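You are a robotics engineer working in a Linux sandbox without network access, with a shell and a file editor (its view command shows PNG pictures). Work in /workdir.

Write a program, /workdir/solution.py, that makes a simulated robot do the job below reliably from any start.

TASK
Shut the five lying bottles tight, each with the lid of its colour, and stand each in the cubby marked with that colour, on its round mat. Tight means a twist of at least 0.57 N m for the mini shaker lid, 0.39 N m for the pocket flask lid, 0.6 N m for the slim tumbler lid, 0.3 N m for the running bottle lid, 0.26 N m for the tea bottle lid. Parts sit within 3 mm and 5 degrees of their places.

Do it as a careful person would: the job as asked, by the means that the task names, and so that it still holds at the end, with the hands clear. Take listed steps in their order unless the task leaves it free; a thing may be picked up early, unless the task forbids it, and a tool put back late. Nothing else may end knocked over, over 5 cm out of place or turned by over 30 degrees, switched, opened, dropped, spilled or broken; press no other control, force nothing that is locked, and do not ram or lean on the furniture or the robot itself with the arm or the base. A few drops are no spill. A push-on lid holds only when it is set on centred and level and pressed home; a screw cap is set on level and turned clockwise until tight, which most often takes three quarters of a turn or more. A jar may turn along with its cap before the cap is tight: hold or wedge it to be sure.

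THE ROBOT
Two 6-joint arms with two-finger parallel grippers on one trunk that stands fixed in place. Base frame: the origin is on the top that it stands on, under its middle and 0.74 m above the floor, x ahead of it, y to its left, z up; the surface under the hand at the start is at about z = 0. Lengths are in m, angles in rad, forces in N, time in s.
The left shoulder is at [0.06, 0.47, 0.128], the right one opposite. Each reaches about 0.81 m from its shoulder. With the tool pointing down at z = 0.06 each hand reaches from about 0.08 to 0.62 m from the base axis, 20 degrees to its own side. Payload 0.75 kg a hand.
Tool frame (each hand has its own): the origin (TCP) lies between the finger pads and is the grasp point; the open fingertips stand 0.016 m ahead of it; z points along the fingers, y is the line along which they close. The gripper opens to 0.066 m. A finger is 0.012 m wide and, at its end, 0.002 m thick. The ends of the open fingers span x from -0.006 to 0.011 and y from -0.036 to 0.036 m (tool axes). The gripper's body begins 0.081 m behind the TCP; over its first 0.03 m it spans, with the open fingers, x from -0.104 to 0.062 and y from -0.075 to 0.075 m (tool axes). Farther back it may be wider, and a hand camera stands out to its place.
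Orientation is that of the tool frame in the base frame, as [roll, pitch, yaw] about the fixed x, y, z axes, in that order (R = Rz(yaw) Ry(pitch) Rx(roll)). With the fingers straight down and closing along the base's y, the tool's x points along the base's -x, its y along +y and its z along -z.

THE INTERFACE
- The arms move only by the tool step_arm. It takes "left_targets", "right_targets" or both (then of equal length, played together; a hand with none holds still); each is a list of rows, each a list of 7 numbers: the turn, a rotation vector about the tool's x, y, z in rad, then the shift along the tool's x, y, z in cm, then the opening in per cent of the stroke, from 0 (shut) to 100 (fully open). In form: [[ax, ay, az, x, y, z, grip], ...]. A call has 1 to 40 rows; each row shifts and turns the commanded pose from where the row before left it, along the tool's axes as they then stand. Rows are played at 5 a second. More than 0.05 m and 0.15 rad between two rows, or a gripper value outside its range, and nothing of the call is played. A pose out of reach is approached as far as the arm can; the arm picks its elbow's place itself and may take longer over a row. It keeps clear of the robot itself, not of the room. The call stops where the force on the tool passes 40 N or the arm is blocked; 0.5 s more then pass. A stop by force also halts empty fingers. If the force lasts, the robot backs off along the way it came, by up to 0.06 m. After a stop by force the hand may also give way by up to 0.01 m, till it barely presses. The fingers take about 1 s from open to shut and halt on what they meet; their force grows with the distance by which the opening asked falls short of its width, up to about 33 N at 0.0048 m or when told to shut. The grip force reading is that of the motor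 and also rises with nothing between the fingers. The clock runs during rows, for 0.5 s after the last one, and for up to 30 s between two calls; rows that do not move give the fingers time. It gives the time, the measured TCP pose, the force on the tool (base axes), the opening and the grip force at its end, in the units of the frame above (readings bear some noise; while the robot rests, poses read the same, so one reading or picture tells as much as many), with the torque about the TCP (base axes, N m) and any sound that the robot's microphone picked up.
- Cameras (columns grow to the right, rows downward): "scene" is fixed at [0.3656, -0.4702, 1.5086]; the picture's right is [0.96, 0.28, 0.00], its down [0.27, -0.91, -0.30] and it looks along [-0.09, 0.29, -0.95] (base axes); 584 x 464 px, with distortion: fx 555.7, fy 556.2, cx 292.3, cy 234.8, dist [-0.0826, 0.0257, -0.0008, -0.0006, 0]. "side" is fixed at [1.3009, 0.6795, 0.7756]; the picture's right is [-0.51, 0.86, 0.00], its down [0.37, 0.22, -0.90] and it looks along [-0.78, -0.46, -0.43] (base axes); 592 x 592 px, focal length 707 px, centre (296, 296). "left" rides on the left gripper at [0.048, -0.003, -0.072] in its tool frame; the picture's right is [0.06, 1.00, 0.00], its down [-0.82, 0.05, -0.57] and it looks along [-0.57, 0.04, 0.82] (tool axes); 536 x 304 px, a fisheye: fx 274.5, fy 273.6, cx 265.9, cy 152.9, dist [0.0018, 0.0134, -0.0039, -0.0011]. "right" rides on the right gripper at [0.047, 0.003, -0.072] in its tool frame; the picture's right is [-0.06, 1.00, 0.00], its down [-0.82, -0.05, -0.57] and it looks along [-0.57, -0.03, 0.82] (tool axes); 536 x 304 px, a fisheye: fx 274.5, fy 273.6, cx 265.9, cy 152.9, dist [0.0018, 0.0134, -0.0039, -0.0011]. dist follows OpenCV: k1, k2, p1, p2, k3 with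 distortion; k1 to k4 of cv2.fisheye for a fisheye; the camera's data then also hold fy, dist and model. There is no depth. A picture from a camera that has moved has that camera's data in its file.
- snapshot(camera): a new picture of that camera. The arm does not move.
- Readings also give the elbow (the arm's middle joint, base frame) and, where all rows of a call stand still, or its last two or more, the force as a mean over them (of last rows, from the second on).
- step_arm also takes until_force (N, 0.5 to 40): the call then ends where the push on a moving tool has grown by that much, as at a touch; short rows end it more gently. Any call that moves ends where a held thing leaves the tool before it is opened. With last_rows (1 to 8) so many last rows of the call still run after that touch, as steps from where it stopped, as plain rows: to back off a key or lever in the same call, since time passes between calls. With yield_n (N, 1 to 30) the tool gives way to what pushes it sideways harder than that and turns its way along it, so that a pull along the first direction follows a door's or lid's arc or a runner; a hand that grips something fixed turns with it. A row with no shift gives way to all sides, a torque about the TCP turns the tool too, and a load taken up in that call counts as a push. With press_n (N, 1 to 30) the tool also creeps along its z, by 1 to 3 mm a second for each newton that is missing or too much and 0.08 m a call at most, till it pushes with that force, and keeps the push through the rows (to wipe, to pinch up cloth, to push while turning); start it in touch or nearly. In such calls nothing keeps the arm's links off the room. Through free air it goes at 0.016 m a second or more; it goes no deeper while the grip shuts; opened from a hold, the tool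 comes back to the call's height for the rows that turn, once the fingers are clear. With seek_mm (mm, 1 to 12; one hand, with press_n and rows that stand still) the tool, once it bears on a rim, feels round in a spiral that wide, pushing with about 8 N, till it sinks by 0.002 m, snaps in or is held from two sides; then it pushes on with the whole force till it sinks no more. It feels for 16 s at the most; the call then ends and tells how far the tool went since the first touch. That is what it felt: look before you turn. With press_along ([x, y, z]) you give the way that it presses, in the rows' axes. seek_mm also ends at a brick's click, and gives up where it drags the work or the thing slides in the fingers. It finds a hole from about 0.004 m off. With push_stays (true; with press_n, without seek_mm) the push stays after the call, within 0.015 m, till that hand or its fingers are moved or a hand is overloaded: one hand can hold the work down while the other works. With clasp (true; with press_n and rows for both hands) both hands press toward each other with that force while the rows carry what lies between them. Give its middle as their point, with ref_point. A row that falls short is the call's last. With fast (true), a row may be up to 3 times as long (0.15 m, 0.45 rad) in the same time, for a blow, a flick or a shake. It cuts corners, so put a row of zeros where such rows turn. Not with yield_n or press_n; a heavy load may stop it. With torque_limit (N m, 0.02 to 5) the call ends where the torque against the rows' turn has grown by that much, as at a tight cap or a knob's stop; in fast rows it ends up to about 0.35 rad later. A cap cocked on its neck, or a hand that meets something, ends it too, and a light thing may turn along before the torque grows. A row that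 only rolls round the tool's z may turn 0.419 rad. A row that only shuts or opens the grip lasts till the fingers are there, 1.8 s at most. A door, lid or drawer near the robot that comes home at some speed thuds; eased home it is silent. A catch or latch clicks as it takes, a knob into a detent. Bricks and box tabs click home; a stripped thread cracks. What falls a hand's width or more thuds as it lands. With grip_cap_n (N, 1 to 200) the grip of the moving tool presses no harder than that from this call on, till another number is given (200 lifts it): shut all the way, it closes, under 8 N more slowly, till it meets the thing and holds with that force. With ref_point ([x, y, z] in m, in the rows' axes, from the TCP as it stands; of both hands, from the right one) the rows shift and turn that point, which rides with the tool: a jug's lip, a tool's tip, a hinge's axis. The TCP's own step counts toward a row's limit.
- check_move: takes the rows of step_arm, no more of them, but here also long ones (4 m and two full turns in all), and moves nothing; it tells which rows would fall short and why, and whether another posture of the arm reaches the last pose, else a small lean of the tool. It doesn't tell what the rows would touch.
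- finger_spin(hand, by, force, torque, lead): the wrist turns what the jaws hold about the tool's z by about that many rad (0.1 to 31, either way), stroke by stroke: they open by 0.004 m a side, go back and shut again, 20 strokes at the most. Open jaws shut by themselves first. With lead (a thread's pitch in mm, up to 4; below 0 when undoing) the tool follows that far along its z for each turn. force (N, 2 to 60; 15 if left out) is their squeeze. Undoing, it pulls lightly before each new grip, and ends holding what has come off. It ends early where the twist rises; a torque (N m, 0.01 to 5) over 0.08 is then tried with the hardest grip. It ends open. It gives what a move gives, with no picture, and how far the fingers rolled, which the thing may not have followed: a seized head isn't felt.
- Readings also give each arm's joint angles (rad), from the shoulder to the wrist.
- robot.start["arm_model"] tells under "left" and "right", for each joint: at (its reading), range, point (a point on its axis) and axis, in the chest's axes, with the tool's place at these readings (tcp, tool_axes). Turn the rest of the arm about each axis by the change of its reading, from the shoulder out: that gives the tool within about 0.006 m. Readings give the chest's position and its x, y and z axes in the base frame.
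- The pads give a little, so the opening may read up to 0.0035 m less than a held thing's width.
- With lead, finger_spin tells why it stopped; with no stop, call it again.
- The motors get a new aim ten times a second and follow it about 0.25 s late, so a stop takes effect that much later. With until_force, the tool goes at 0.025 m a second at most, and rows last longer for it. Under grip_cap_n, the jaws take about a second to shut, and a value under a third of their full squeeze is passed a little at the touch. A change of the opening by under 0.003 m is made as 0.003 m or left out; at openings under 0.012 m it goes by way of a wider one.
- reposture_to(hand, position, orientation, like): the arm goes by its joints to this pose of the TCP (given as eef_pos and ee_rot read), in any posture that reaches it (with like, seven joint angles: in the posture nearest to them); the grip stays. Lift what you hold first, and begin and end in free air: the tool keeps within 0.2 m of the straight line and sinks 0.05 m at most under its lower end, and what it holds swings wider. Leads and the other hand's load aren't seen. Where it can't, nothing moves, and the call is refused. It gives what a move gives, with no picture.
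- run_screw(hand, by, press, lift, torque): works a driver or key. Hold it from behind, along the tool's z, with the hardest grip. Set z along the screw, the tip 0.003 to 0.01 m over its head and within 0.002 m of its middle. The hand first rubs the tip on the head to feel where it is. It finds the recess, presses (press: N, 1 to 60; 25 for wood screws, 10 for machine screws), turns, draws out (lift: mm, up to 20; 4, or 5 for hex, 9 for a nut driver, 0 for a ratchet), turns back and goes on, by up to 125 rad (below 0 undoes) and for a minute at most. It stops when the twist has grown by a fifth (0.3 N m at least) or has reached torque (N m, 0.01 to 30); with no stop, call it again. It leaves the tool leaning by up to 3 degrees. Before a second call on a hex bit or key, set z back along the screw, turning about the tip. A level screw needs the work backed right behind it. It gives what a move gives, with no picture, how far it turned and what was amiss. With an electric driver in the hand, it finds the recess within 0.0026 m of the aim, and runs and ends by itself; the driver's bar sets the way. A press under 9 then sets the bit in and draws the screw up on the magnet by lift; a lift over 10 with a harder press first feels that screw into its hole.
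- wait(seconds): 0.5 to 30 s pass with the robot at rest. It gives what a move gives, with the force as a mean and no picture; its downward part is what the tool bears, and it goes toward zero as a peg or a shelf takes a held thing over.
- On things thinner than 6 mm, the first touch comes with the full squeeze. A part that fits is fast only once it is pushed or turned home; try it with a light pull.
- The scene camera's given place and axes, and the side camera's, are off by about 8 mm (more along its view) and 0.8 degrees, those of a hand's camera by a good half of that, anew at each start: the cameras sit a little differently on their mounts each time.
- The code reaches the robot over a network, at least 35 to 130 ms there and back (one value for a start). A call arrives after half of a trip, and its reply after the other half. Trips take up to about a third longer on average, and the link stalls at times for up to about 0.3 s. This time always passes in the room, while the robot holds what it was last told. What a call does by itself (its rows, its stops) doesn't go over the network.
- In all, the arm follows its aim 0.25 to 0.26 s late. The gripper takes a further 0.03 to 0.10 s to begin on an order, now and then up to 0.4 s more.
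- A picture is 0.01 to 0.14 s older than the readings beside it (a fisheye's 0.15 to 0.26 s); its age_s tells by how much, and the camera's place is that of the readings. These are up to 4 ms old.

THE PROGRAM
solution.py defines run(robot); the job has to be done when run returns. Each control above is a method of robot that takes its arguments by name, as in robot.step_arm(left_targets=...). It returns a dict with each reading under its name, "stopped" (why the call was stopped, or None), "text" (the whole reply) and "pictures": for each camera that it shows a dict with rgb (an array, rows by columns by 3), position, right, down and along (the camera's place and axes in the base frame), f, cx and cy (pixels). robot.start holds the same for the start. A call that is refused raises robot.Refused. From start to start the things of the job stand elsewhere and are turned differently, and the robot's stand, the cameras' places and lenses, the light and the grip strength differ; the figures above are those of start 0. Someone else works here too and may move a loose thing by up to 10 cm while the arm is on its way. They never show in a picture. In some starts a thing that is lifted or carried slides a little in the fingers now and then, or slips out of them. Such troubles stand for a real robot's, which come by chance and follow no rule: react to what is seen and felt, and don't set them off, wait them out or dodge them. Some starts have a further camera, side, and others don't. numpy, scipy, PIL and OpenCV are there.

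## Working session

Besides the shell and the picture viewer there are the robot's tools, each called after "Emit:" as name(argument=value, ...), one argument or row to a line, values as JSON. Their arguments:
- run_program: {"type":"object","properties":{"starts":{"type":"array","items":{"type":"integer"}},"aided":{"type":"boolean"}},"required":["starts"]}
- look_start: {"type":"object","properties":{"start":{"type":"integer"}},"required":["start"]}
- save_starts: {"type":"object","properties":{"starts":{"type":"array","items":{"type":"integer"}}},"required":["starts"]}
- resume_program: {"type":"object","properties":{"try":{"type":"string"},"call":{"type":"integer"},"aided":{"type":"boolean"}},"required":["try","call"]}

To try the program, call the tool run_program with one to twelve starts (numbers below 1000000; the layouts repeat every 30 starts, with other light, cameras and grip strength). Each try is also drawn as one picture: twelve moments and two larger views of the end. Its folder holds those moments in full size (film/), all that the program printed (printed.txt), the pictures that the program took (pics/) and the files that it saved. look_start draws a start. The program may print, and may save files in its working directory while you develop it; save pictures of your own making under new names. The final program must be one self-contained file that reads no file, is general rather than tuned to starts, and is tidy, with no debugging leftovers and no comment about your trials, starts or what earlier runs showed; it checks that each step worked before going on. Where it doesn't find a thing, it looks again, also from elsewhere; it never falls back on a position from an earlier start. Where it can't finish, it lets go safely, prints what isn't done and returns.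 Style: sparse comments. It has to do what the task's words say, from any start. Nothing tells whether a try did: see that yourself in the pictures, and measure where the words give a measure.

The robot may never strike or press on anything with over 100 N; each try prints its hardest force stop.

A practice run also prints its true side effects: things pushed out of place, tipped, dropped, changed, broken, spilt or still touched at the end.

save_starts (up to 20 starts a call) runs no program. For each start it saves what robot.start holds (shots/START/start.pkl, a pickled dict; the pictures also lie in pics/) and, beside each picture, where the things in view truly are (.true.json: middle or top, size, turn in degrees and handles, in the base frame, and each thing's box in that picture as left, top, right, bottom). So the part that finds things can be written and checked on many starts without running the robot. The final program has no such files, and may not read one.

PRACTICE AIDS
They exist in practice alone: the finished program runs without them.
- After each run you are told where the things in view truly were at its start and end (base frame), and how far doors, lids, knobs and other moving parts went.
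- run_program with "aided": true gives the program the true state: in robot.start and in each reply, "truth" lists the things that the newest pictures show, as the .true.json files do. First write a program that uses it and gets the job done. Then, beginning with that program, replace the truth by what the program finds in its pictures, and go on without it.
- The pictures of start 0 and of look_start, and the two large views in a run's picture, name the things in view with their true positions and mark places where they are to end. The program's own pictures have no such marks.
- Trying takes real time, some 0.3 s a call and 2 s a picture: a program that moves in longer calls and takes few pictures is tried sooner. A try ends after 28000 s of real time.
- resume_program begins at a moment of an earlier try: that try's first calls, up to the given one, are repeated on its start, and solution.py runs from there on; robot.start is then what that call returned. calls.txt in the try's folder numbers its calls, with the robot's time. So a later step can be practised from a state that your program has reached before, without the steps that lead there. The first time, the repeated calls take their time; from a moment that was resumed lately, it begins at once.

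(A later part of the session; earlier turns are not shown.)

```bash
cd /workdir && cat src/60_task.py
```

```text
# ---------------------------------------------------------------- the steps of the job

def parked(side):
    return aim([0.27, 0.55 * SIDE[side], 0.3], 0, 90 * DEG)


def lookouts(side, tour):
    """Poses from which a hand's camera sees its half of the table, a little different on each tour."""
    s = SIDE[side]
    elsewhere = shift([0, (0, 0.07, -0.03)[tour % 3] * s, 0])
    return [elsewhere @ aim([0.38, 0.37 * s, 0.24], 0, 105 * DEG),
            elsewhere @ aim([0.38, 0.12 * s, 0.25], -60 * s * DEG, 90 * DEG, -1.2 * s),
            elsewhere @ aim([0.37, 0.2 * s, 0.24], -145 * s * DEG, 30 * DEG, np.pi)]


class Job:
    PATIENCE = 5  # setbacks in a row without progress

    def __init__(self, robot):
        self.world, self.troubles = World(robot), (Trouble, robot.Refused)
        self.arms, self.bottles, self.lids = self.world.arms, self.world.bottles, self.world.lids
        self.fixed = [name for name in self.world.cameras if name not in SIDE]
        self.tours, self.slipping = 0, []

    def attempt(self, step, *arguments):
        try:
            step(*arguments)
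            return True
        except self.troubles as trouble:
            print('Setback:', trouble)
            return False

    # ------------------------------------------------------------ looking

    def park(self, *arms):
        for arm in arms:
            if apart(arm.T, parked(arm.side))[0] > 0.06:
                arm.travel(parked(arm.side))

    def scan(self, name):
        world = self.world
        world.snapshot(name)
        if world.rack.shape.order or world.find_rack(name):
            world.study(name)
            for tint, bottle in self.bottles.items():
                if bottle.capped and not bottle.tight and world.find(name, self.lids[tint]):
                    bottle.shape, bottle.turned = bottle.model.bottle, 0

    def survey(self):
        world = self.world
        for name in self.fixed:
            if not world.rack.shape.order:
                world.find_rack(name)
        self.park(*self.arms.values())
        for name in self.fixed:
            if name == self.fixed[0] or not all(thing.found for thing in world.wanted):
                self.scan(name)
        for arm in self.arms.values():
            for T in lookouts(arm.side, self.tours):
                if self.attempt(arm.travel, T):
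                    self.scan(arm.side)
            self.park(arm)
        self.tours += 1
        if not world.rack.shape.order:
            raise Trouble('the cubbies are not in sight')

    def sees(self, arm, thing):
        """Looks through a hand's camera; false if the thing should show in it and does not."""
        for _ in range(2):
            seen = self.world.look(arm.side).get(thing)
            if thing.found and (not seen or seen.support > max(0.5 * seen.against, 0.15 * seen.count - 5)):
                return True
        thing.found = bool(thing.parent)
        return False

    def watch(self, arm, thing):
        if not self.sees(arm, thing):
            raise Trouble('the %s is not where it should be' % thing.name)

    # ------------------------------------------------------------ taking and setting down

    def squeeze(self, arm, thing, height):
        arm.grip(0)
        if abs(arm.width + 0.001 - thing.shape.girth(height)) > 0.004:
            raise Trouble('the %s hand did not get hold of the %s' % (arm.side, thing.name))

    def close_on(self, arm, thing, grip, toward):
        """Shuts the fingers on a thing that lies between them."""
        arm.settle(twirled(thing.T, toward) @ grip)
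        self.squeeze(arm, thing, grip[2, 3])
        self.attach(arm, thing, grip, toward)

    def attach(self, arm, thing, grip, toward):
        T = inverse(arm.T) @ twirled(thing.T, toward)
        centred = apply(T, Z * grip[2, 3])
        T = shift(centred * [1, 0, 1]) @ pose(rotation(-T[1, 2] * np.cross(T[:3, 2], Y)), 0) @ shift(-centred) @ T
        thing.put(T, [0.3 * DEG, 0.8 * DEG, 0.3 * DEG, 0.0012, 0.0003, 0.0012], arm.tool, np.zeros(3))
        arm.load = thing

    def release(self, arm, width=OPEN, sigma=0.003):
        self.world.come_to_rest(arm.load, sigma)
        arm.load = None
        arm.grip(width)

    def approach(self, arm, thing, grip, toward):
        """Brings the open fingers round a thing by sight; false if it turns out to have been moved."""
        planned = thing.T

        def stays():
            return (self.sees(arm, thing) and angle_between(thing.T[:3, 2], planned[:3, 2]) < 0.2
                    and np.linalg.norm(thing.middle - apply(planned, thing.shape.middle)) < 0.02)

        def short_by(distance):
            return twirled(thing.T, toward) @ grip @ shift(-Z * distance)

        clear = 0.045 if thing.is_lid or abs(grip[2, 2]) > 0.99 else 0.06
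        arm.travel(short_by(clear), 0.015)
        if not stays():
            return False
        arm.glide(short_by(clear - 0.012))
        if not stays():
            return False
        arm.settle(short_by(clear - 0.015), 0.002)
        arm.glide(short_by(0), 0.04)
        if stays():
            return True
        arm.glide(arm.T @ shift(-Z * clear))
        return False

    def pick(self, arm, thing, grip):
        for _ in range(4):
            for name in self.fixed:
                if not thing.found:
                    self.world.look(name)
            score, toward = plan_pick(self.world, arm.side, thing, grip, True)
            if score < 0 or not thing.found:
                break
            if self.approach(arm, thing, grip, toward):
                self.close_on(arm, thing, grip, toward)
                arm.glide(shift(Z * 0.025) @ arm.T)
                return self.watch(arm, thing)
        raise Trouble('the %s hand cannot take the %s' % (arm.side, thing.name))

    def lower(self, arm, T):
        """Lowers the load from just over the pose T till it is borne."""
        thing, start = arm.load, T @ inverse(arm.load.local)
        for depth in np.arange(0.002, 0.015, 0.003):
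            arm.glide(shift(-Z * depth) @ start, 0.03)
            if arm.T[2, 3] > start[2, 3] - depth + 0.0015:
                return
        raise Trouble('the %s meets nothing to stand on' % thing.name)

    def stand(self, arm, T):
        """Carries the load to the upright pose T and lets go of it there."""
        thing = arm.load
        arm.travel(shift(Z * 0.025) @ T @ inverse(thing.local), 0.015)
        self.watch(arm, thing)
        arm.glide(shift(Z * 0.006) @ T @ inverse(thing.local))
        self.lower(arm, T)
        self.release(arm)

    def move(self, thing, side, grip):
        arm = self.arms[side]
        thing.moves += 1
        self.park(self.arms[OTHER[side]])
        self.pick(arm, thing, grip)
        self.put_aside(arm)

    def put_aside(self, arm):
        thing = arm.load
        value, T = plan_spot(self.world, arm.side, thing, inverse(thing.local), True)
        if value < 0:
            raise Trouble('no place for the %s' % thing.name)
        self.stand(arm, T)
        arm.glide(arm.T @ shift(-Z * 0.05))
        self.watch(arm, thing)

    # ------------------------------------------------------------ shutting a bottle

    def shut(self, bottle, side, grip, station):
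        holder, screwer, lid = self.arms[side], self.arms[OTHER[side]], self.lids[bottle.model.tint]
        if bottle.capped:
            self.park(screwer)
        else:
            self.park(holder)
            self.pick(screwer, lid, crown_grip(lid))
            screwer.travel(self.waiting_pose(screwer), 0.015)
        self.pick(holder, bottle, grip)
        self.stand(holder, station)
        self.watch(holder, bottle)
        self.close_on(holder, bottle, grip, station[:3, 0])
        if bottle.capped:
            screwer.travel(self.crown(bottle, SWEEP[0], 0.035), 0.01)
            self.watch(screwer, bottle)
            screwer.settle(self.crown(bottle, SWEEP[0], 0.03), 0.002)
        else:
            self.set_on(screwer, bottle, lid)
        self.screw(screwer, bottle)
        screwer.glide(shift(Z * 0.035) @ screwer.T)
        self.release(holder)
        holder.glide(holder.T @ shift(-Z * 0.055))
        self.watch(holder, bottle)

    def waiting_pose(self, arm):
        poses = placed(*grid([0.34, 0.38, 0.42], np.array([0.18, 0.24, 0.3]) * SIDE[arm.side]), 0.19) @ grip_at(0, 90)
        return poses[arm.space().rating(poses).argmax()]

    def crown(self, bottle, heading, above=0.0):
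        return twirled(bottle.T, level(heading)) @ shift(Z * above) @ crown_grip(bottle)

    def set_on(self, arm, bottle, lid):
        """Sets the held lid on the bottle's neck."""
        heading, mouth = 20 * DEG * SIDE[arm.side], bottle.shape.height

        def over(height, aside=0.0):
            return twirled(bottle.T, level(heading)) @ shift([0, aside, mouth + height]) @ inverse(lid.local)

        def sunk():
            return apply(inverse(bottle.T), lid.T[:3, 3])[2] < mouth - 0.0055

        for _ in range(3):
            arm.travel(over(0.014, 0.04 * SIDE[arm.side]), 0.01)
            self.watch(arm, bottle)
            arm.glide(over(0.008))
            for _ in range(2):
                self.watch(arm, lid)
                arm.settle(over(0.005))
            arm.glide(over(-0.009), 0.02)
            if not sunk():
                arm.glide(shift(-Z * 0.003) @ arm.T, 0.02)
            if not sunk():
                arm.play([], 2, press_n=6, seek_mm=5)
            if sunk():
                self.world.centre(lid, bottle, mouth, [0, 1])
                arm.load, bottle.shape, lid.found = None, bottle.model.shut, False
                return
            arm.settle(over(0.016), 0.004)
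            lid.unsettle(0.003)
            bottle.unsettle(0.001)
        raise Trouble('the %s does not go onto the neck' % lid.name)

    def take_crown(self, arm, bottle):
        """Takes the lid afresh, at the start of a stroke."""
        above = max(0, bottle.model.travel - bottle.model.lead * bottle.turned) - 0.002
        arm.grip(OPEN)
        arm.settle(self.crown(bottle, arm.heading, above), 0.003)
        arm.roll(arm.heading - SWEEP[0], 0.35)
        arm.settle(self.crown(bottle, SWEEP[0], above), 0.002)
        height = crown_grip(bottle)[2, 3]
        self.squeeze(arm, bottle, height)
        self.world.centre(arm.tool, bottle, height, [1])

    def stroke(self, arm, bottle, end, **options):
        start = arm.heading
        stopped = arm.roll(start - end, 0.13, bottle.model.lead, **options)
        bottle.turned += start - arm.heading
        return stopped

    def screw(self, arm, bottle):
        """Turns the lid clockwise, stroke by stroke, till it takes its twist with a margin."""
        margins, snug = [1.25, 1.12, 1.08, 1.04], False
        for _ in range(14):
            self.take_crown(arm, bottle)
            if not snug:
                snug = self.stroke(arm, bottle, SWEEP[-1], torque_limit=0.15)
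                if snug and bottle.turned < 4:  # too early to be tight: it has caught
                    self.stroke(arm, bottle, SWEEP[0])
                    snug = False
            elif arm.roll(0.3, 0.02, torque_limit=margins[0] * bottle.model.twist):
                arm.roll(0.07, 0.015)  # a stop makes the wrist spring back, so end on a forward twist
                break
            elif arm.twist < 0.33:
                snug = False
            elif len(margins) > 1:
                margins.pop(0)
            else:
                self.slipping.append(bottle)
                break
        else:
            raise Trouble('the %s lid does not get tight' % bottle.model.name)
        bottle.tight = True
        arm.grip(OPEN)

    # ------------------------------------------------------------ standing a bottle in its cubby

    def off_mat(self, bottle):
        return (bottle.T - cubby(self.world, bottle, 0))[:3, 3] * [1, 1, 0]

    def slide(self, arm, place, grip, way, start, end):
        path = solve_joints(arm.side, lane(place, grip, way, np.linspace(start, end, 9)))
        if not followable(path):
            raise Trouble('the %s arm cannot follow the way to the cubby' % arm.side)
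        arm.follow(path, 0.04)

    def carry_in(self, arm, heading):
        bottle = arm.load

        def hover():
            return shift(Z * HOVER) @ cubby(self.world, bottle, heading)

        room, way = plan_lane(self.world, arm.side, bottle, inverse(bottle.local), hover(), True)
        if room < -0.003:
            raise Trouble('the way to the %s cubby is not free' % bottle.model.tint)
        arm.travel(lane(hover(), inverse(bottle.local), way, np.ones(1))[0], 0.012)
        for start, end in ((1, 0.8), (0.8, 0.4), (0.4, 0)):
            self.watch(arm, bottle)
            self.slide(arm, hover(), inverse(bottle.local), way, start, end)

    def seat(self, arm, heading, bias):
        """Lowers the load onto its mat, and again with a better aim if it strays on the way down."""
        bottle, stray = arm.load, np.zeros(3)
        for retry in range(4):
            if retry:
                arm.settle(shift(Z * 0.008) @ arm.T, 0.003)
            bottle.unsettle(0.0007)
            self.watch(arm, bottle)
            aimed = shift(-bias - stray) @ cubby(self.world, bottle, heading)
            arm.settle(shift(Z * 0.006) @ aimed @ inverse(bottle.local), 0.0015)
            self.lower(arm, aimed)
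            miss = self.off_mat(bottle) + bias
            if np.linalg.norm(miss) < 0.0013:
                return
            stray += miss / 2

    def shelve(self, bottle, side, grip, heading):
        world, arm = self.world, self.arms[side]
        toward, bias = cubby(world, bottle, heading)[:3, 0], np.zeros(3)

        def reach(*shares):
            for start, end in zip(shares, shares[1:]):
                self.slide(arm, twirled(bottle.T, toward), grip, way, start, end)
                self.watch(arm, bottle)

        self.park(self.arms[OTHER[side]])
        if world.floor(bottle.middle):
            way = plan_lane(world, side, bottle, grip, twirled(bottle.T, toward), False)[1]
            arm.travel(lane(twirled(bottle.T, toward), grip, way, np.ones(1))[0], 0.012)
            arm.grip(release_width(bottle, grip))
            self.watch(arm, bottle)
            reach(1, 0.6)
        else:
            self.pick(arm, bottle, grip)
            self.carry_in(arm, heading)
        for tolerance in (0.0016, 0.0016, 0.0018, 0.002, 0.0023, np.inf):
            if arm.load:
                self.seat(arm, heading, bias)
                self.release(arm, release_width(bottle, grip))
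                way = plan_lane(world, side, bottle, grip, twirled(bottle.T, toward), False)[1]
                reach(0, 0.6)
                bias = (bias + self.off_mat(bottle) / 2).clip(-0.003, 0.003)
            if np.linalg.norm(self.off_mat(bottle)) < tolerance:
                break
            reach(0.6, 0.35, 0)
            self.close_on(arm, bottle, grip, toward)
            arm.settle(shift(Z * 0.008) @ arm.T, 0.003)
        reach(0.6, 1)
        arm.grip(OPEN)
        bottle.shelved = bottle.lean == UPRIGHT and np.linalg.norm(self.off_mat(bottle)) < 0.0025
        if not bottle.shelved:
            raise Trouble('the %s is off its mat' % bottle.name)

    # ------------------------------------------------------------ choosing what to do

    def direct_step(self):
        """The shelving or shutting that is best done next, and how much room it has."""
        world = self.world
        pending = [bottle for bottle in self.bottles.values() if bottle.found and not bottle.shelved]
        for bottle in sorted(pending, key=lambda b: abs(b.middle[1])):
            if bottle.tight and bottle.lean == UPRIGHT:
                score, plan = plan_shelving(world, bottle)
                if score > FEASIBLE:
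                    return np.inf, self.shelve, plan
        ready = [b for b in pending if not b.tight and (b.capped or self.lids[b.model.tint].found)]
        score, plan = max((plan_shutting(world, bottle) for bottle in ready), key=lambda p: p[0], default=(-1, None))
        return score, self.shut, plan

    def room_after(self, thing, spot):
        """How much room the next direct step would have with a thing moved to a spot."""
        saved, state = self.world.belief.copy(), dict(vars(thing))
        thing.rest_at(spot, 0)
        score = self.direct_step()[0]
        self.world.belief.restore(saved)
        vars(thing).update(state)
        return score

    def next_step(self):
        world = self.world
        world.look(self.fixed[0])
        for world.nudge in (0.0, 0.016):
            score, step, plan = self.direct_step()
            movable = [t for t in world.things if not t.shelved and t.moves < 4 and not world.floor(t.middle)]
            for thing in movable if score < np.inf else ():
                if thing.tight and (thing.lean != UPRIGHT or abs(thing.middle[1]) < 0.3):
                    value, move, _ = plan_moving(world, thing)
                    if value > 0:
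                        return self.move, move
            if score > ROOMY:
                return step, plan
            clearing = []
            for thing in sorted(movable, key=lambda t: 0.2 * t.moves + abs(t.middle[1])):
                value, move, spot = plan_moving(world, thing)
                if value > 0 and self.room_after(thing, spot) > max(score, FEASIBLE) + 0.002:
                    return self.move, move
                if value > 0 and not thing.moves:
                    clearing.append(move)
            if score > FEASIBLE:
                return step, plan
            if clearing and (world.nudge or abs(clearing[0][0].middle[1]) < 0.25):
                return self.move, clearing[0]
        raise Trouble('nothing more is in sight and within reach')

    # ------------------------------------------------------------ getting over a setback

    def free_hand(self, arm):
        """Lets go of what stands by itself, notes a drop, and backs off."""
        if arm.load:
            arm.grip(0)
            if arm.width < 0.02:
                self.release(arm, 0, 0.012)
            elif self.world.borne(arm.load):
                self.release(arm, arm.width + 0.008)
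        elif arm.width > 0.02 and not arm.opening:
            arm.grip(arm.width + 0.012)
        arm.withdraw()

    def put_down_here(self, arm):
        """Lowers the load straight down till it is borne, and lets go."""
        spheres = arm.load.shape.spheres()
        height = (apply(arm.load.T, spheres[:, :3])[:, 2] - spheres[:, 3]).min() - self.world.floor(arm.load.middle)
        self.attempt(lambda: arm.glide(shift(-Z * (height + 0.004)) @ arm.T, 0.03, until_force=15))
        self.release(arm, OPEN, 0.012)
        arm.withdraw()

    def let_go(self):
        """Sets down whatever is still held and takes both hands out of the way."""
        for arm in sorted(self.arms.values(), key=lambda arm: -arm.T[2, 3]):
            self.attempt(self.free_hand, arm)
        for arm in sorted(self.arms.values(), key=lambda arm: 1 + arm.load.is_lid if arm.load else 0):
            for step in (self.put_aside, self.put_aside, self.put_down_here):
                if arm.load and not self.attempt(step, arm):
                    self.attempt(self.free_hand, arm)
            if not self.attempt(self.park, arm):
                self.attempt(arm.withdraw)
            if not arm.load and arm.opening < 100:
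                self.attempt(arm.grip, OPEN)

    def work(self):
        self.survey()
        while not all(bottle.shelved for bottle in self.bottles.values()):
            step, plan = self.next_step()
            step(*plan)

    def progress(self):
        return sum(bottle.capped + bottle.tight + int(bottle.shelved) for bottle in self.bottles.values())


def run(robot):
    job, best, setbacks = Job(robot), 0, 0
    while setbacks < job.PATIENCE and not job.attempt(job.work):
        setbacks = 1 if job.progress() > best else setbacks + 1
        best = max(best, job.progress())
        job.let_go()
    job.let_go()
    for bottle in job.bottles.values():
        if not bottle.tight:
            print('Not done: the %s is not shut tight.' % bottle.name)
        if bottle in job.slipping:
            print('Not sure: the %s slipped in the fingers before its lid took the full twist.' % bottle.name)
        if not bottle.shelved:
            print('Not done: the %s is not on its mat.' % bottle.name)
```

```bash
cd /workdir && cat src/55_plans.py src/40_motion.py
```

```text
# ---------------------------------------------------------------- plans
# A grip is a tool pose in a round thing's frame; it heads along the frame's x, which may be twirled at will.

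HEADINGS = np.arange(24) * 15 * DEG
SWEEP = np.linspace(90, -90, 7) * DEG  # headings of a screwing stroke that keep the hand's bulge off the rack
FEASIBLE, ROOMY, HOVER = 0.002, 0.005, 0.012


def grip_at(height, pitch, camera_on_top=False, short=0.0):
    return aim([0, 0, height], 0, pitch * DEG, np.pi * camera_on_top) @ shift(-Z * short)


def crown_grip(thing):
    """From straight above, on a lid."""
    return grip_at(thing.model.skirt + thing.model.seat * thing.capped - 0.003, 90)


def holding_grips(bottle):
    return [grip_at(bottle.model.bottle.height - 0.055, pitch) for pitch in (3, 10)]


def shelving_grip(bottle, pitch, share=0.4):
    return grip_at(bottle.model.seat + share * bottle.model.skirt + 0.004 * (pitch > 20), pitch, True, 0.006)


def carrying_grips(thing):
    if thing.is_lid:
        return [grip_at(thing.model.skirt - 0.004, pitch, top) for pitch in (90, 70, 50) for top in (False, True)]
    if not thing.capped or thing.lean == LYING:
        return [grip_at(thing.shape.height / 2 + rise, pitch, top)
                for rise in (0.015, 0.035) for pitch in (10, 25) for top in (False, True)]
    return [crown_grip(thing)] + [grip_at(0.1, pitch, top) for pitch in (15, 40) for top in (False, True)]


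def release_width(thing, grip):
    return thing.shape.girth(grip[2, 3]) + 0.006


def rate_stand(world, side, thing, grip, poses, ignore=(), other_arm=False):
    """How well an arm can take a thing at these poses, or set it there."""
    ignore, tools = [thing, *ignore], poses @ grip
    empty, loaded = (world.space(side, ignore, OPEN, load, other_arm) for load in (None, (inverse(grip), thing.shape)))
    scores = loaded.rating(tools)
    good = scores > 0
    scores[good] = np.min([scores[good], empty.rating(tools[good] @ shift(-Z * 0.045), 0.55),
                           loaded.rating(shift(Z * 0.025) @ tools[good], 0.55)], 0)
    return scores


def plan_pick(world, side, thing, grip, other_arm=False):
    """The best way for the thing's x to point when it is gripped, and its rating."""
    toward = -Z[None] if thing.lean == LYING else level(HEADINGS)
    scores = rate_stand(world, side, thing, grip, twirled(thing.T, toward), (), other_arm)
    return scores.max(), toward[scores.argmax()]


def plan_shutting(world, bottle):
    """Which arm holds the bottle, by which grip and where, while the other screws the lid on."""
    model, lid = bottle.model, None if bottle.capped else world.lids[bottle.model.tint]
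    best = (-1, None)
    for holder, screwer in OTHER.items():
        picks = [(plan_pick(world, holder, bottle, grip)[0], grip) for grip in holding_grips(bottle)]
        fetch = plan_pick(world, screwer, lid, crown_grip(lid))[0] if lid else 1
        if min(fetch, max(score for score, _ in picks)) < FEASIBLE:
            continue
        x, y = grid(np.arange(0.3, 0.44, 0.01), np.arange(-0.02, 0.13, 0.01) * SIDE[screwer])
        above = world.space(screwer, [bottle, lid])
        strokes = np.min([above.rating(placed(x, y, 0, SWEEP[:, None]) @ grip_at(height + model.skirt, 90), stretch)
                          for height, stretch in ((model.seat, 0.75), (model.seat + 0.035, 0.55))], (0, 1))
        k, heading = grid(np.flatnonzero(strokes > 0), np.arange(70, 171, 10) * DEG * SIDE[screwer])
        k = k.astype(int)
        poses = placed(x[k], y[k], 0, heading)
        for pick, grip in picks if len(k) else ():
            scores = np.minimum(strokes[k], rate_stand(world, holder, bottle, grip, poses, [lid]))
            score = min(scores.max(), pick + 0.005, fetch + 0.005) if pick >= FEASIBLE else -1
            best = max(best, (score, (bottle, holder, grip, poses[scores.argmax()])), key=lambda plan: plan[0])
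    return best


def lane(place, grip, way, shares):
    """Tool poses from a bottle's place in a cubby (share 0) out to the open (share 1)."""
    swing, dip, rise = way
    late = (1.5 * shares - 0.5).clip(0)
    out = placed(-0.085 * shares, 0, rise * shares)
    return place @ turn(2, swing * late) @ out @ grip @ turn(1, -dip * shares)


def cubby(world, bottle, heading):
    return world.rack.T @ placed(*world.rack.shape.mat(bottle.model.tint), np.pi + heading)


def plan_lane(world, side, bottle, grip, place, loaded):
    """The best way into a cubby with the bottle, or out of it with the fingers just clear of it."""
    if loaded:
        space = world.space(side, [bottle], bottle.shape.girth(grip[2, 3]), (inverse(grip), bottle.shape))
    else:
        space = world.space(side, [bottle], release_width(bottle, grip))
    ways = grid(np.array([0, -20, 20, -40, 40]) * DEG, np.array([0, 8, 16]) * DEG, [0.012, 0.03]).T
    poses = np.array([lane(place, grip, way, np.linspace(0.125, 1, 8)) for way in ways])
    ratings = space.rating(poses, 0.6)
    scores = ratings.min(1) + 0.1 * ratings[:, -1] - np.abs(ways) @ [0.001, 0.003, 0]
    return ratings[scores.argmax()].min(), ways[scores.argmax()]


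def plan_shelving(world, bottle):
    """Which arm stands a shut bottle in its cubby, by which grip and heading; there a tight fit has to do."""
    finals, headings = [], np.arange(-12, 13, 1.5) * DEG
    places = placed(0, 0, np.array([[0], [HOVER]])) @ cubby(world, bottle, headings)
    for side, share, pitch in itertools.product(SIDE, (0.25, 0.4, 0.6), np.arange(10, 31, 2.5)):
        grip = shelving_grip(bottle, pitch, share)
        space = world.space(side, [bottle], release_width(bottle, grip), (inverse(grip), bottle.shape))
        scores = space.rating(places @ grip).min(0) - 0.002 * np.abs(headings) - 0.004 * abs(share - 0.4)
        finals.append((scores.max() + ROOMY, side, grip, headings[scores.argmax()]))
    best = (-1, None)
    for score, side, grip, heading in sorted(finals, key=lambda final: -final[0]):
        place = cubby(world, bottle, heading)
        if score > max(best[0], 0) and not world.floor(bottle.middle):
            score = min(score, plan_pick(world, side, bottle, grip)[0])
        for start, loaded in ((place, False), (shift(Z * HOVER) @ place, True)):
            if score > max(best[0], 0):
                score = min(score, plan_lane(world, side, bottle, grip, start, loaded)[0] + ROOMY)
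        best = max(best, (score, (bottle, side, grip, heading)), key=lambda plan: plan[0])
    return best


def free_spots(world, thing):
    """Places on the table for a thing, and how well each keeps it out of the way."""
    x, y = grid(np.arange(0.2, 0.48, 0.03), np.arange(-0.6, 0.61, 0.03))
    points = np.c_[x, y, 0 * x + 0.02]
    room = np.min([t.shape.distance(apply(inverse(t.T), points)) for t in [world.rack, *world.things] if t is not thing], 0)
    room -= thing.shape.radius
    ahead, aside, _ = apply(inverse(world.rack.T), points).T
    if thing.is_lid:
        merit = np.minimum(room, 0.05) + np.minimum(np.abs(y), 0.25) / 2 + np.minimum(ahead, 0.15) / 4
    else:
        merit = np.minimum(room, 0.12) + np.minimum(np.abs(aside), 0.47) / 2
    usable = (room > 0.025) & ((ahead > 0) | (np.abs(aside) > Rack.HALF))
    return x[usable], y[usable], merit[usable]


def plan_spot(world, side, thing, grip, other_arm=False):
    """Where an arm best stands a thing, so that the arm that needs it next can take it."""
    x, y, merit = free_spots(world, thing)
    if thing.is_lid:
        user, next_grip = 'left' if world.bottles[thing.model.tint].middle[1] < 0 else 'right', crown_grip(thing)
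    elif thing.tight:
        user, next_grip = 'left' if cubby(world, thing, 0)[1, 3] > -0.03 else 'right', shelving_grip(thing, 20)
    else:
        user, next_grip = side, holding_grips(thing)[-1]
    poses = placed(x[:, None], y[:, None], 0, HEADINGS[::2])
    wanted = rate_stand(world, user, thing, next_grip, poses).max(1, initial=-1)
    merit = 0.3 * (wanted > 0) + merit + 4 * wanted.clip(0)
    scores = rate_stand(world, side, thing, grip, poses, (), other_arm)
    value = np.where(scores > FEASIBLE, 4 * scores + merit[:, None], -1)
    return (value.max(), poses.reshape(-1, 4, 4)[value.argmax()]) if value.size else (-1, None)


def plan_moving(world, thing):
    """Which arm moves a thing out of the way and by which grip, and where it would go."""
    best = (-1, None, None)
    for side in SIDE:
        picks = [(plan_pick(world, side, thing, grip)[0] - 0.003 * abs(grip[0, 2]), grip) for grip in carrying_grips(thing)]
        for score, grip in sorted(picks, key=lambda pick: -pick[0])[:2]:
            if score > 0:
                value, spot = plan_spot(world, side, thing, grip)
                best = max(best, (value + 4 * score, (thing, side, grip), spot), key=lambda plan: plan[0])
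    return best
# ---------------------------------------------------------------- clearance and routes

class Trouble(Exception):
    """A step did not go as it should."""


def arm_cover():
    """Spheres round the left arm's links, in mm: link, x, y, z, radius, and the way they slide as the fingers open."""
    rows = []
    for s in (1, -1):
        rows += [(1, 60, 22 * s, 300, 31, 0), (1, 25, 20 * s, 295, 28, 0)]
        rows += [(2, 0, (28 - 22 * t) * s, 200 * t, 23, 0) for t in np.linspace(0.2, 1, 5)]
        rows += [(3, 3, 10 * s, z, 26, 0) for z in (235, 268, 300)] + [(3, 8 * s, -31, z, 16, 0) for z in (212, 230)]
        rows += [(5, x, y * s, -92, 20, 0) for x in (-12, 8) for y in (20, 57)]
        rows += [(5, -97, 10 * s, -111, 17, 0), (5, -75, 10 * s, -119, 16, 0)]
        rows += [(5, x, y * s, z, r, s) for x, y, z, r in (
            (4, 0, 12, 4.5), (4, 2, 3, 6), (2, 4.5, -10, 8), (-7, 10, -27, 9), (9, 10, -27, 9),
            (-14, 13, -48, 12), (12, 13, -48, 12), (0, 16, -66, 17))]
        rows += [(5, min(14 - z / 3, 27), min(1.3 - 0.47 * z, 19) * s, z, 6, s) for z in range(-14, -51, -6)]
    rows += [(1, 0, 0, z, 26, 0) for z in range(130, 280, 24)]
    rows += [(4, 0, 0, 35, 32, 0), (5, 0, 0, -140, 30, 0), (5, -8, 0, -105, 33, 0), (5, -48, 0, -118, 16, 0),
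             (5, 50, 0, -80, 14, 0), (5, 30, 0, -82, 16, 0)]
    rows = np.array(rows)
    return rows[:, 0].astype(int), rows[:, 1:4] / 1000, rows[:, 4] / 1000, rows[:, 5]


COVER_LINK, COVER_AT, COVER_RADIUS, COVER_SLIDE = arm_cover()


def arm_spheres(side, q, width):
    F = link_frames(side, q)[..., COVER_LINK, :3, :]
    at = (COVER_AT + np.outer(COVER_SLIDE, Y) * width / 2) * [1, SIDE[side], 1]
    return np.einsum('...ij,...j->...i', F[..., :3], at) + F[..., 3], COVER_RADIUS


class Space:
    """How far one arm and its load stay from the table, the rack, the things and the other arm."""
    SPAN, SLACK = 0.67, 0.004  # the fingertips are slimmer than their spheres

    def __init__(self, side, width, rack, things, other=None, load=None):
        self.side, self.width, self.other = side, width, other
        self.rack, self.things = (inverse(rack.T), rack.shape), [(inverse(T), *rest) for T, *rest in things]
        self.load = np.zeros((0, 4))
        if load:
            T, shape = load
            self.load = np.c_[apply(T, shape.spheres()[:, :3]), shape.spheres()[:, 3]]

    def gap(self, postures, landing=False):
        """At a landing the fingers and the load are meant to come near the table or the cubby's floor."""
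        postures = np.asarray(postures)
        gaps = np.full(postures.shape[:-1], -1.0)
        valid = ((postures > LOW) & (postures < HIGH)).all(-1)
        q = postures[valid]
        if len(q):
            gaps[valid] = np.concatenate([self.measure(q[k:k + 300], landing) for k in range(0, len(q), 300)])
        return gaps

    def measure(self, q, landing):
        centres, radii = arm_spheres(self.side, q, self.width)
        centres = np.concatenate([centres, apply(forward(self.side, q), self.load[:, :3])], 1)
        radii, carried = np.r_[radii, self.load[:, 3]], np.ones(len(self.load), bool)
        fingers = landing & np.r_[COVER_SLIDE != 0, ~carried]
        raised = centres + Z * 0.03 * (landing & np.r_[COVER_SLIDE != 0, carried] & (centres[..., 2] < 0.06))[..., None]
        near = [raised[..., 2], self.SPAN - np.abs(centres[..., 1]), self.rack[1].distance(apply(self.rack[0], raised))]
        near += [shape.distance(apply(T, centres)) + give * fingers for T, shape, give in self.things]
        foot = np.linalg.norm(centres[..., :2] - shoulder(self.side)[:2], axis=-1) - 0.12
        near.append(np.where(np.r_[COVER_LINK > 2, carried], foot, 1))
        if self.other:
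            near.append((cdist(centres.reshape(-1, 3), self.other[0]) - self.other[1]).min(1).reshape(len(q), -1))
        return (np.min(near, 0) - radii).min(1)

    def rating(self, poses, stretch=0.75):
        """The gap at landing poses, less a charge for a stretched arm and for joints near their ends."""
        q = solve_joints(self.side, poses)
        spare = np.minimum(q - LOW, HIGH - q).min(-1)
        charge = 0.25 * (stretch - q[..., 2]).clip(0) ** 2 + 0.1 * (0.12 - spare).clip(0)
        gap = self.gap(q, True)
        return np.minimum(gap, 0.02 + 0.05 * (gap - 0.02)) - np.nan_to_num(charge)


def fill(corners, step=0.03):
    """Postures along the straight joint-space legs between corners."""
    legs = [np.linspace(a, b, 1 + max(1, int(np.ceil((np.abs(b - a) * REACH).max() / step / REACH[0]))))[1:]
            for a, b in zip(corners, corners[1:])]
    return np.vstack([corners[:1]] + legs)


REACH = np.array([0.55, 0.55, 0.45, 0.25, 0.25, 0.12])  # about how far a radian of each joint moves the hand


def route(space, start, goal, margin=0.025, keep_low=False):
    """A short way between two postures, bent by two random corners where the straight one is not clear."""
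    if not followable(np.array([goal, goal])):
        raise Trouble('out of the reach of the %s arm' % space.side)
    ends = space.gap([start, goal])
    rng = np.random.default_rng(0)
    best, least = None, np.inf
    spread = np.array([1, 1, 1, 1.5, 1.2, 1.5])
    corners = np.array([start + (goal - start) / 3, goal + (start - goal) / 3])

    def cost(pair):
        path = fill([start, *pair, goal], 0.04)
        run = np.r_[0, np.cumsum(np.linalg.norm(np.diff(path, axis=0) * REACH, axis=1))]
        wanted = np.minimum(margin, np.minimum(ends[0] + 0.25 * run, ends[1] + 0.25 * (run[-1] - run)) - 0.002)
        short = (wanted - space.gap(path)).clip(0)
        height = forward(space.side, path)[:, 2, 3].mean() * 3 * keep_low
        return run[-1] + height + 30 * short.max() + 5 * short.mean() * len(path) ** 0.5, short.max(), path

    for attempt in range(700):
        scale = rng.choice([0.05, 0.12, 0.3, 0.6])
        pair = corners + (attempt > 0) * scale * spread * rng.normal(size=(2, 6)) * (rng.random((2, 6)) < 0.5)
        if attempt % 10 == 1:
            pair = np.array([start, goal]) + rng.random() * np.array([0, -0.5, -0.1, 0, 0, 0])
        pair = pair.clip(LOW + 0.02, HIGH - 0.02)
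        value, short, path = cost(pair)
        if value < least:
            corners, least, best = pair, value, (short, path)
        if best[0] == 0 and (attempt >= 120 or attempt == 0 and not keep_low):
            break
    if best[0] > margin / 2:
        raise Trouble('no clear way for the %s arm' % space.side)
    return best[1]


def straight(side, A, B):
    distance, angle = apart(A, B)
    shares = np.linspace(0, 1, 2 + int(max(distance / 0.008, angle / 0.04)))
    return solve_joints(side, np.array([between(A, B, share) for share in shares]))


def followable(path):
    return bool(((path > LOW) & (path < HIGH)).all() and np.abs(np.diff(path, axis=0)).max() < 0.4)


# ---------------------------------------------------------------- moving an arm

def yielding(side, q):
    """How far each joint trails its aim through friction, and how far it droops under the arm's weight."""
    weight = np.linalg.norm(link_frames(side, q)[[2, 4, 5], :2, 3] - shoulder(side)[:2], axis=1) @ [7.2, 9.3, 4]
    return np.array([4, 0.5 + 1.35 * weight, 5.5, 3, 2, 4.5]) / 1000, np.array([0, 3.8 * weight, 0, 0, 0, 0]) / 1000


class Arm:
    FINEST = np.array([0.7, 1.2, 1.5, 2, 2, 3]) / 1000

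    def __init__(self, world, side):
        self.world, self.side = world, side
        self.linkage = Linkage(world.belief, side, world.reading)
        self.tool = Frame(world.belief, np.eye(4), [0, 0, 0, 0.0003, 0.0003, 0.0015], self.linkage, Fingers(self.width))
        self.flank, self.opening, self.load = np.zeros(6), 100, None

    @property
    def width(self):
        return self.world.reading[self.side + '_width']

    @property
    def twist(self):
        """The torque against a clockwise roll."""
        return -self.T[:3, 2] @ self.world.reading[self.side + '_ft_torque']

    @property
    def T(self):
        return self.tool.T

    @property
    def q(self):
        return solve_joints(self.side, self.T)

    @property
    def heading(self):
        """Where the side of a downward hand that has no camera points."""
        return bearing(-self.T[:3, 0])

    def spheres(self):
        return arm_spheres(self.side, self.q, self.width)

    def space(self):
        load = self.load and (self.load.local, self.load.shape)
        return self.world.space(self.side, [self.load], self.width, load, True)

    def to_read(self, postures):
        """What the joints read when the fingers truly are where these postures put them."""
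        return solve_joints(self.side, forward(self.side, postures) @ inverse(self.tool.local)) - self.linkage.error

    def call(self, control, passed=(), **arguments):
        reading = self.world.reading = getattr(self.world.robot, control)(**arguments)
        self.linkage.advance([*passed, read_joints(reading, self.side)])
        other = self.world.arms[OTHER[self.side]]
        other.linkage.advance([read_joints(reading, other.side)])
        return reading

    def play(self, postures, rest=1, opening=None, **options):
        """Runs the joints through postures, aiming past them by their friction; gives the reason of a stop.
        Before the fingers take a new opening the aim is eased, lest the arm creep on."""
        q, flank, aims = self.linkage.read, self.flank, []
        for posture in [q, *postures]:
            flank = np.clip(flank + (posture - q) / self.FINEST, -1, 1)
            friction, droop = yielding(self.side, posture)
            aims.append(posture + flank * friction - droop)
            q = posture
        if opening is not None:
            aims.append(q - droop)
        poses = forward(self.side, np.array(aims))
        steps = [inverse(A) @ B for A, B in zip(poses, poses[1:])]
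        rows = [np.r_[rotvec(S[:3, :3]), 100 * S[:3, 3], self.opening].round(6).tolist() for S in steps]
        self.opening = self.opening if opening is None else opening
        rows += [[0] * 6 + [self.opening]] * rest
        stopped = self.call('step_arm', postures[:-1], **{self.side + '_targets': rows}, **options)['stopped']
        aimed = self.linkage.read if stopped or 'press_n' in options else aims[-1]
        self.flank = np.clip((aimed + droop - self.linkage.read) / friction, -1, 1)
        return stopped

    def follow(self, path, speed, **options):
        """Runs along a path of true postures, easing in and out."""
        path = self.to_read(path)
        path += np.linspace(1, 0, len(path))[:, None] * (self.linkage.read - path[0])
        poses = forward(self.side, path)
        moves = np.array([apart(A, B) for A, B in zip(poses, poses[1:])])
        ticks = np.max([moves[:, 0] / (speed / 5), moves[:, 1] / 0.085, np.abs(np.diff(path, axis=0)).max(1) / 0.13], 0)
        clock = np.r_[0, np.cumsum(ticks + 1e-6)]
        count = int(np.ceil(clock[-1] + 1.5))
        pace = np.minimum(1, np.minimum(np.arange(count) + 1, count - np.arange(count)) / 2.5)
        when = np.cumsum(pace) / pace.sum() * clock[-1]
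        postures = np.array([np.interp(when, clock, joint) for joint in path.T]).T
        for part in np.array_split(postures, 1 + count // 39):
            stopped = self.play(part, **options)
            if stopped:
                raise Trouble('the %s arm was stopped: %s' % (self.side, stopped))

    def glide(self, T, speed=0.06, **options):
        path = straight(self.side, self.T, T)
        if not followable(path):
            raise Trouble('the %s arm cannot go straight there' % self.side)
        self.follow(path, speed, **options)

    def travel(self, T, margin=0.025):
        path = route(self.space(), self.q, solve_joints(self.side, T), margin, bool(self.load))
        self.follow(path, 0.13 if self.load else 0.17)

    def withdraw(self):
        """Backs straight out of a tight place, by the way that leaves the most room."""
        back, lengths = -self.T[:3, 2], np.arange(0, 0.1, 0.01)
        flat = back * [1, 1, 0]
        ways = unit(np.array([back, flat, flat + 0.2 * Z, back + Z, Z]))
        poses = placed(*(ways.T[..., None] * lengths)) @ self.T
        gaps = self.space().gap(solve_joints(self.side, poses))
        merit = 3 * np.minimum.accumulate(gaps, 1) + gaps.clip(max=0.02) - 0.02 * lengths
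        way, length = np.unravel_index(merit.argmax(), merit.shape)
        if length:
            self.glide(poses[way, length], 0.04)

    def settle(self, T, within=0.001):
        """Nudges the arm till the tool is at T."""
        for _ in range(5):
            distance, angle = apart(self.T, T)
            if distance < within and angle < 8 * within:
                return
            self.glide(T)

    def grip(self, width):
        self.play([], opening=min(100.0, 100 * float(width) / OPEN))

    def roll(self, angle, step, lead=0.0, **options):
        """Turns the wrist clockwise by steps, sinking by lead for each radian; gives the reason of a stop."""
        angles = np.linspace(0, angle, 2 + int(abs(angle) / step))[1:]
        postures = solve_joints(self.side, forward(self.side, self.linkage.read) @ placed(0, 0, lead * angles, angles))
        if not followable(np.vstack([self.linkage.read, postures])):
            raise Trouble('the %s wrist cannot turn that far' % self.side)
        return self.play(postures, **options)
```

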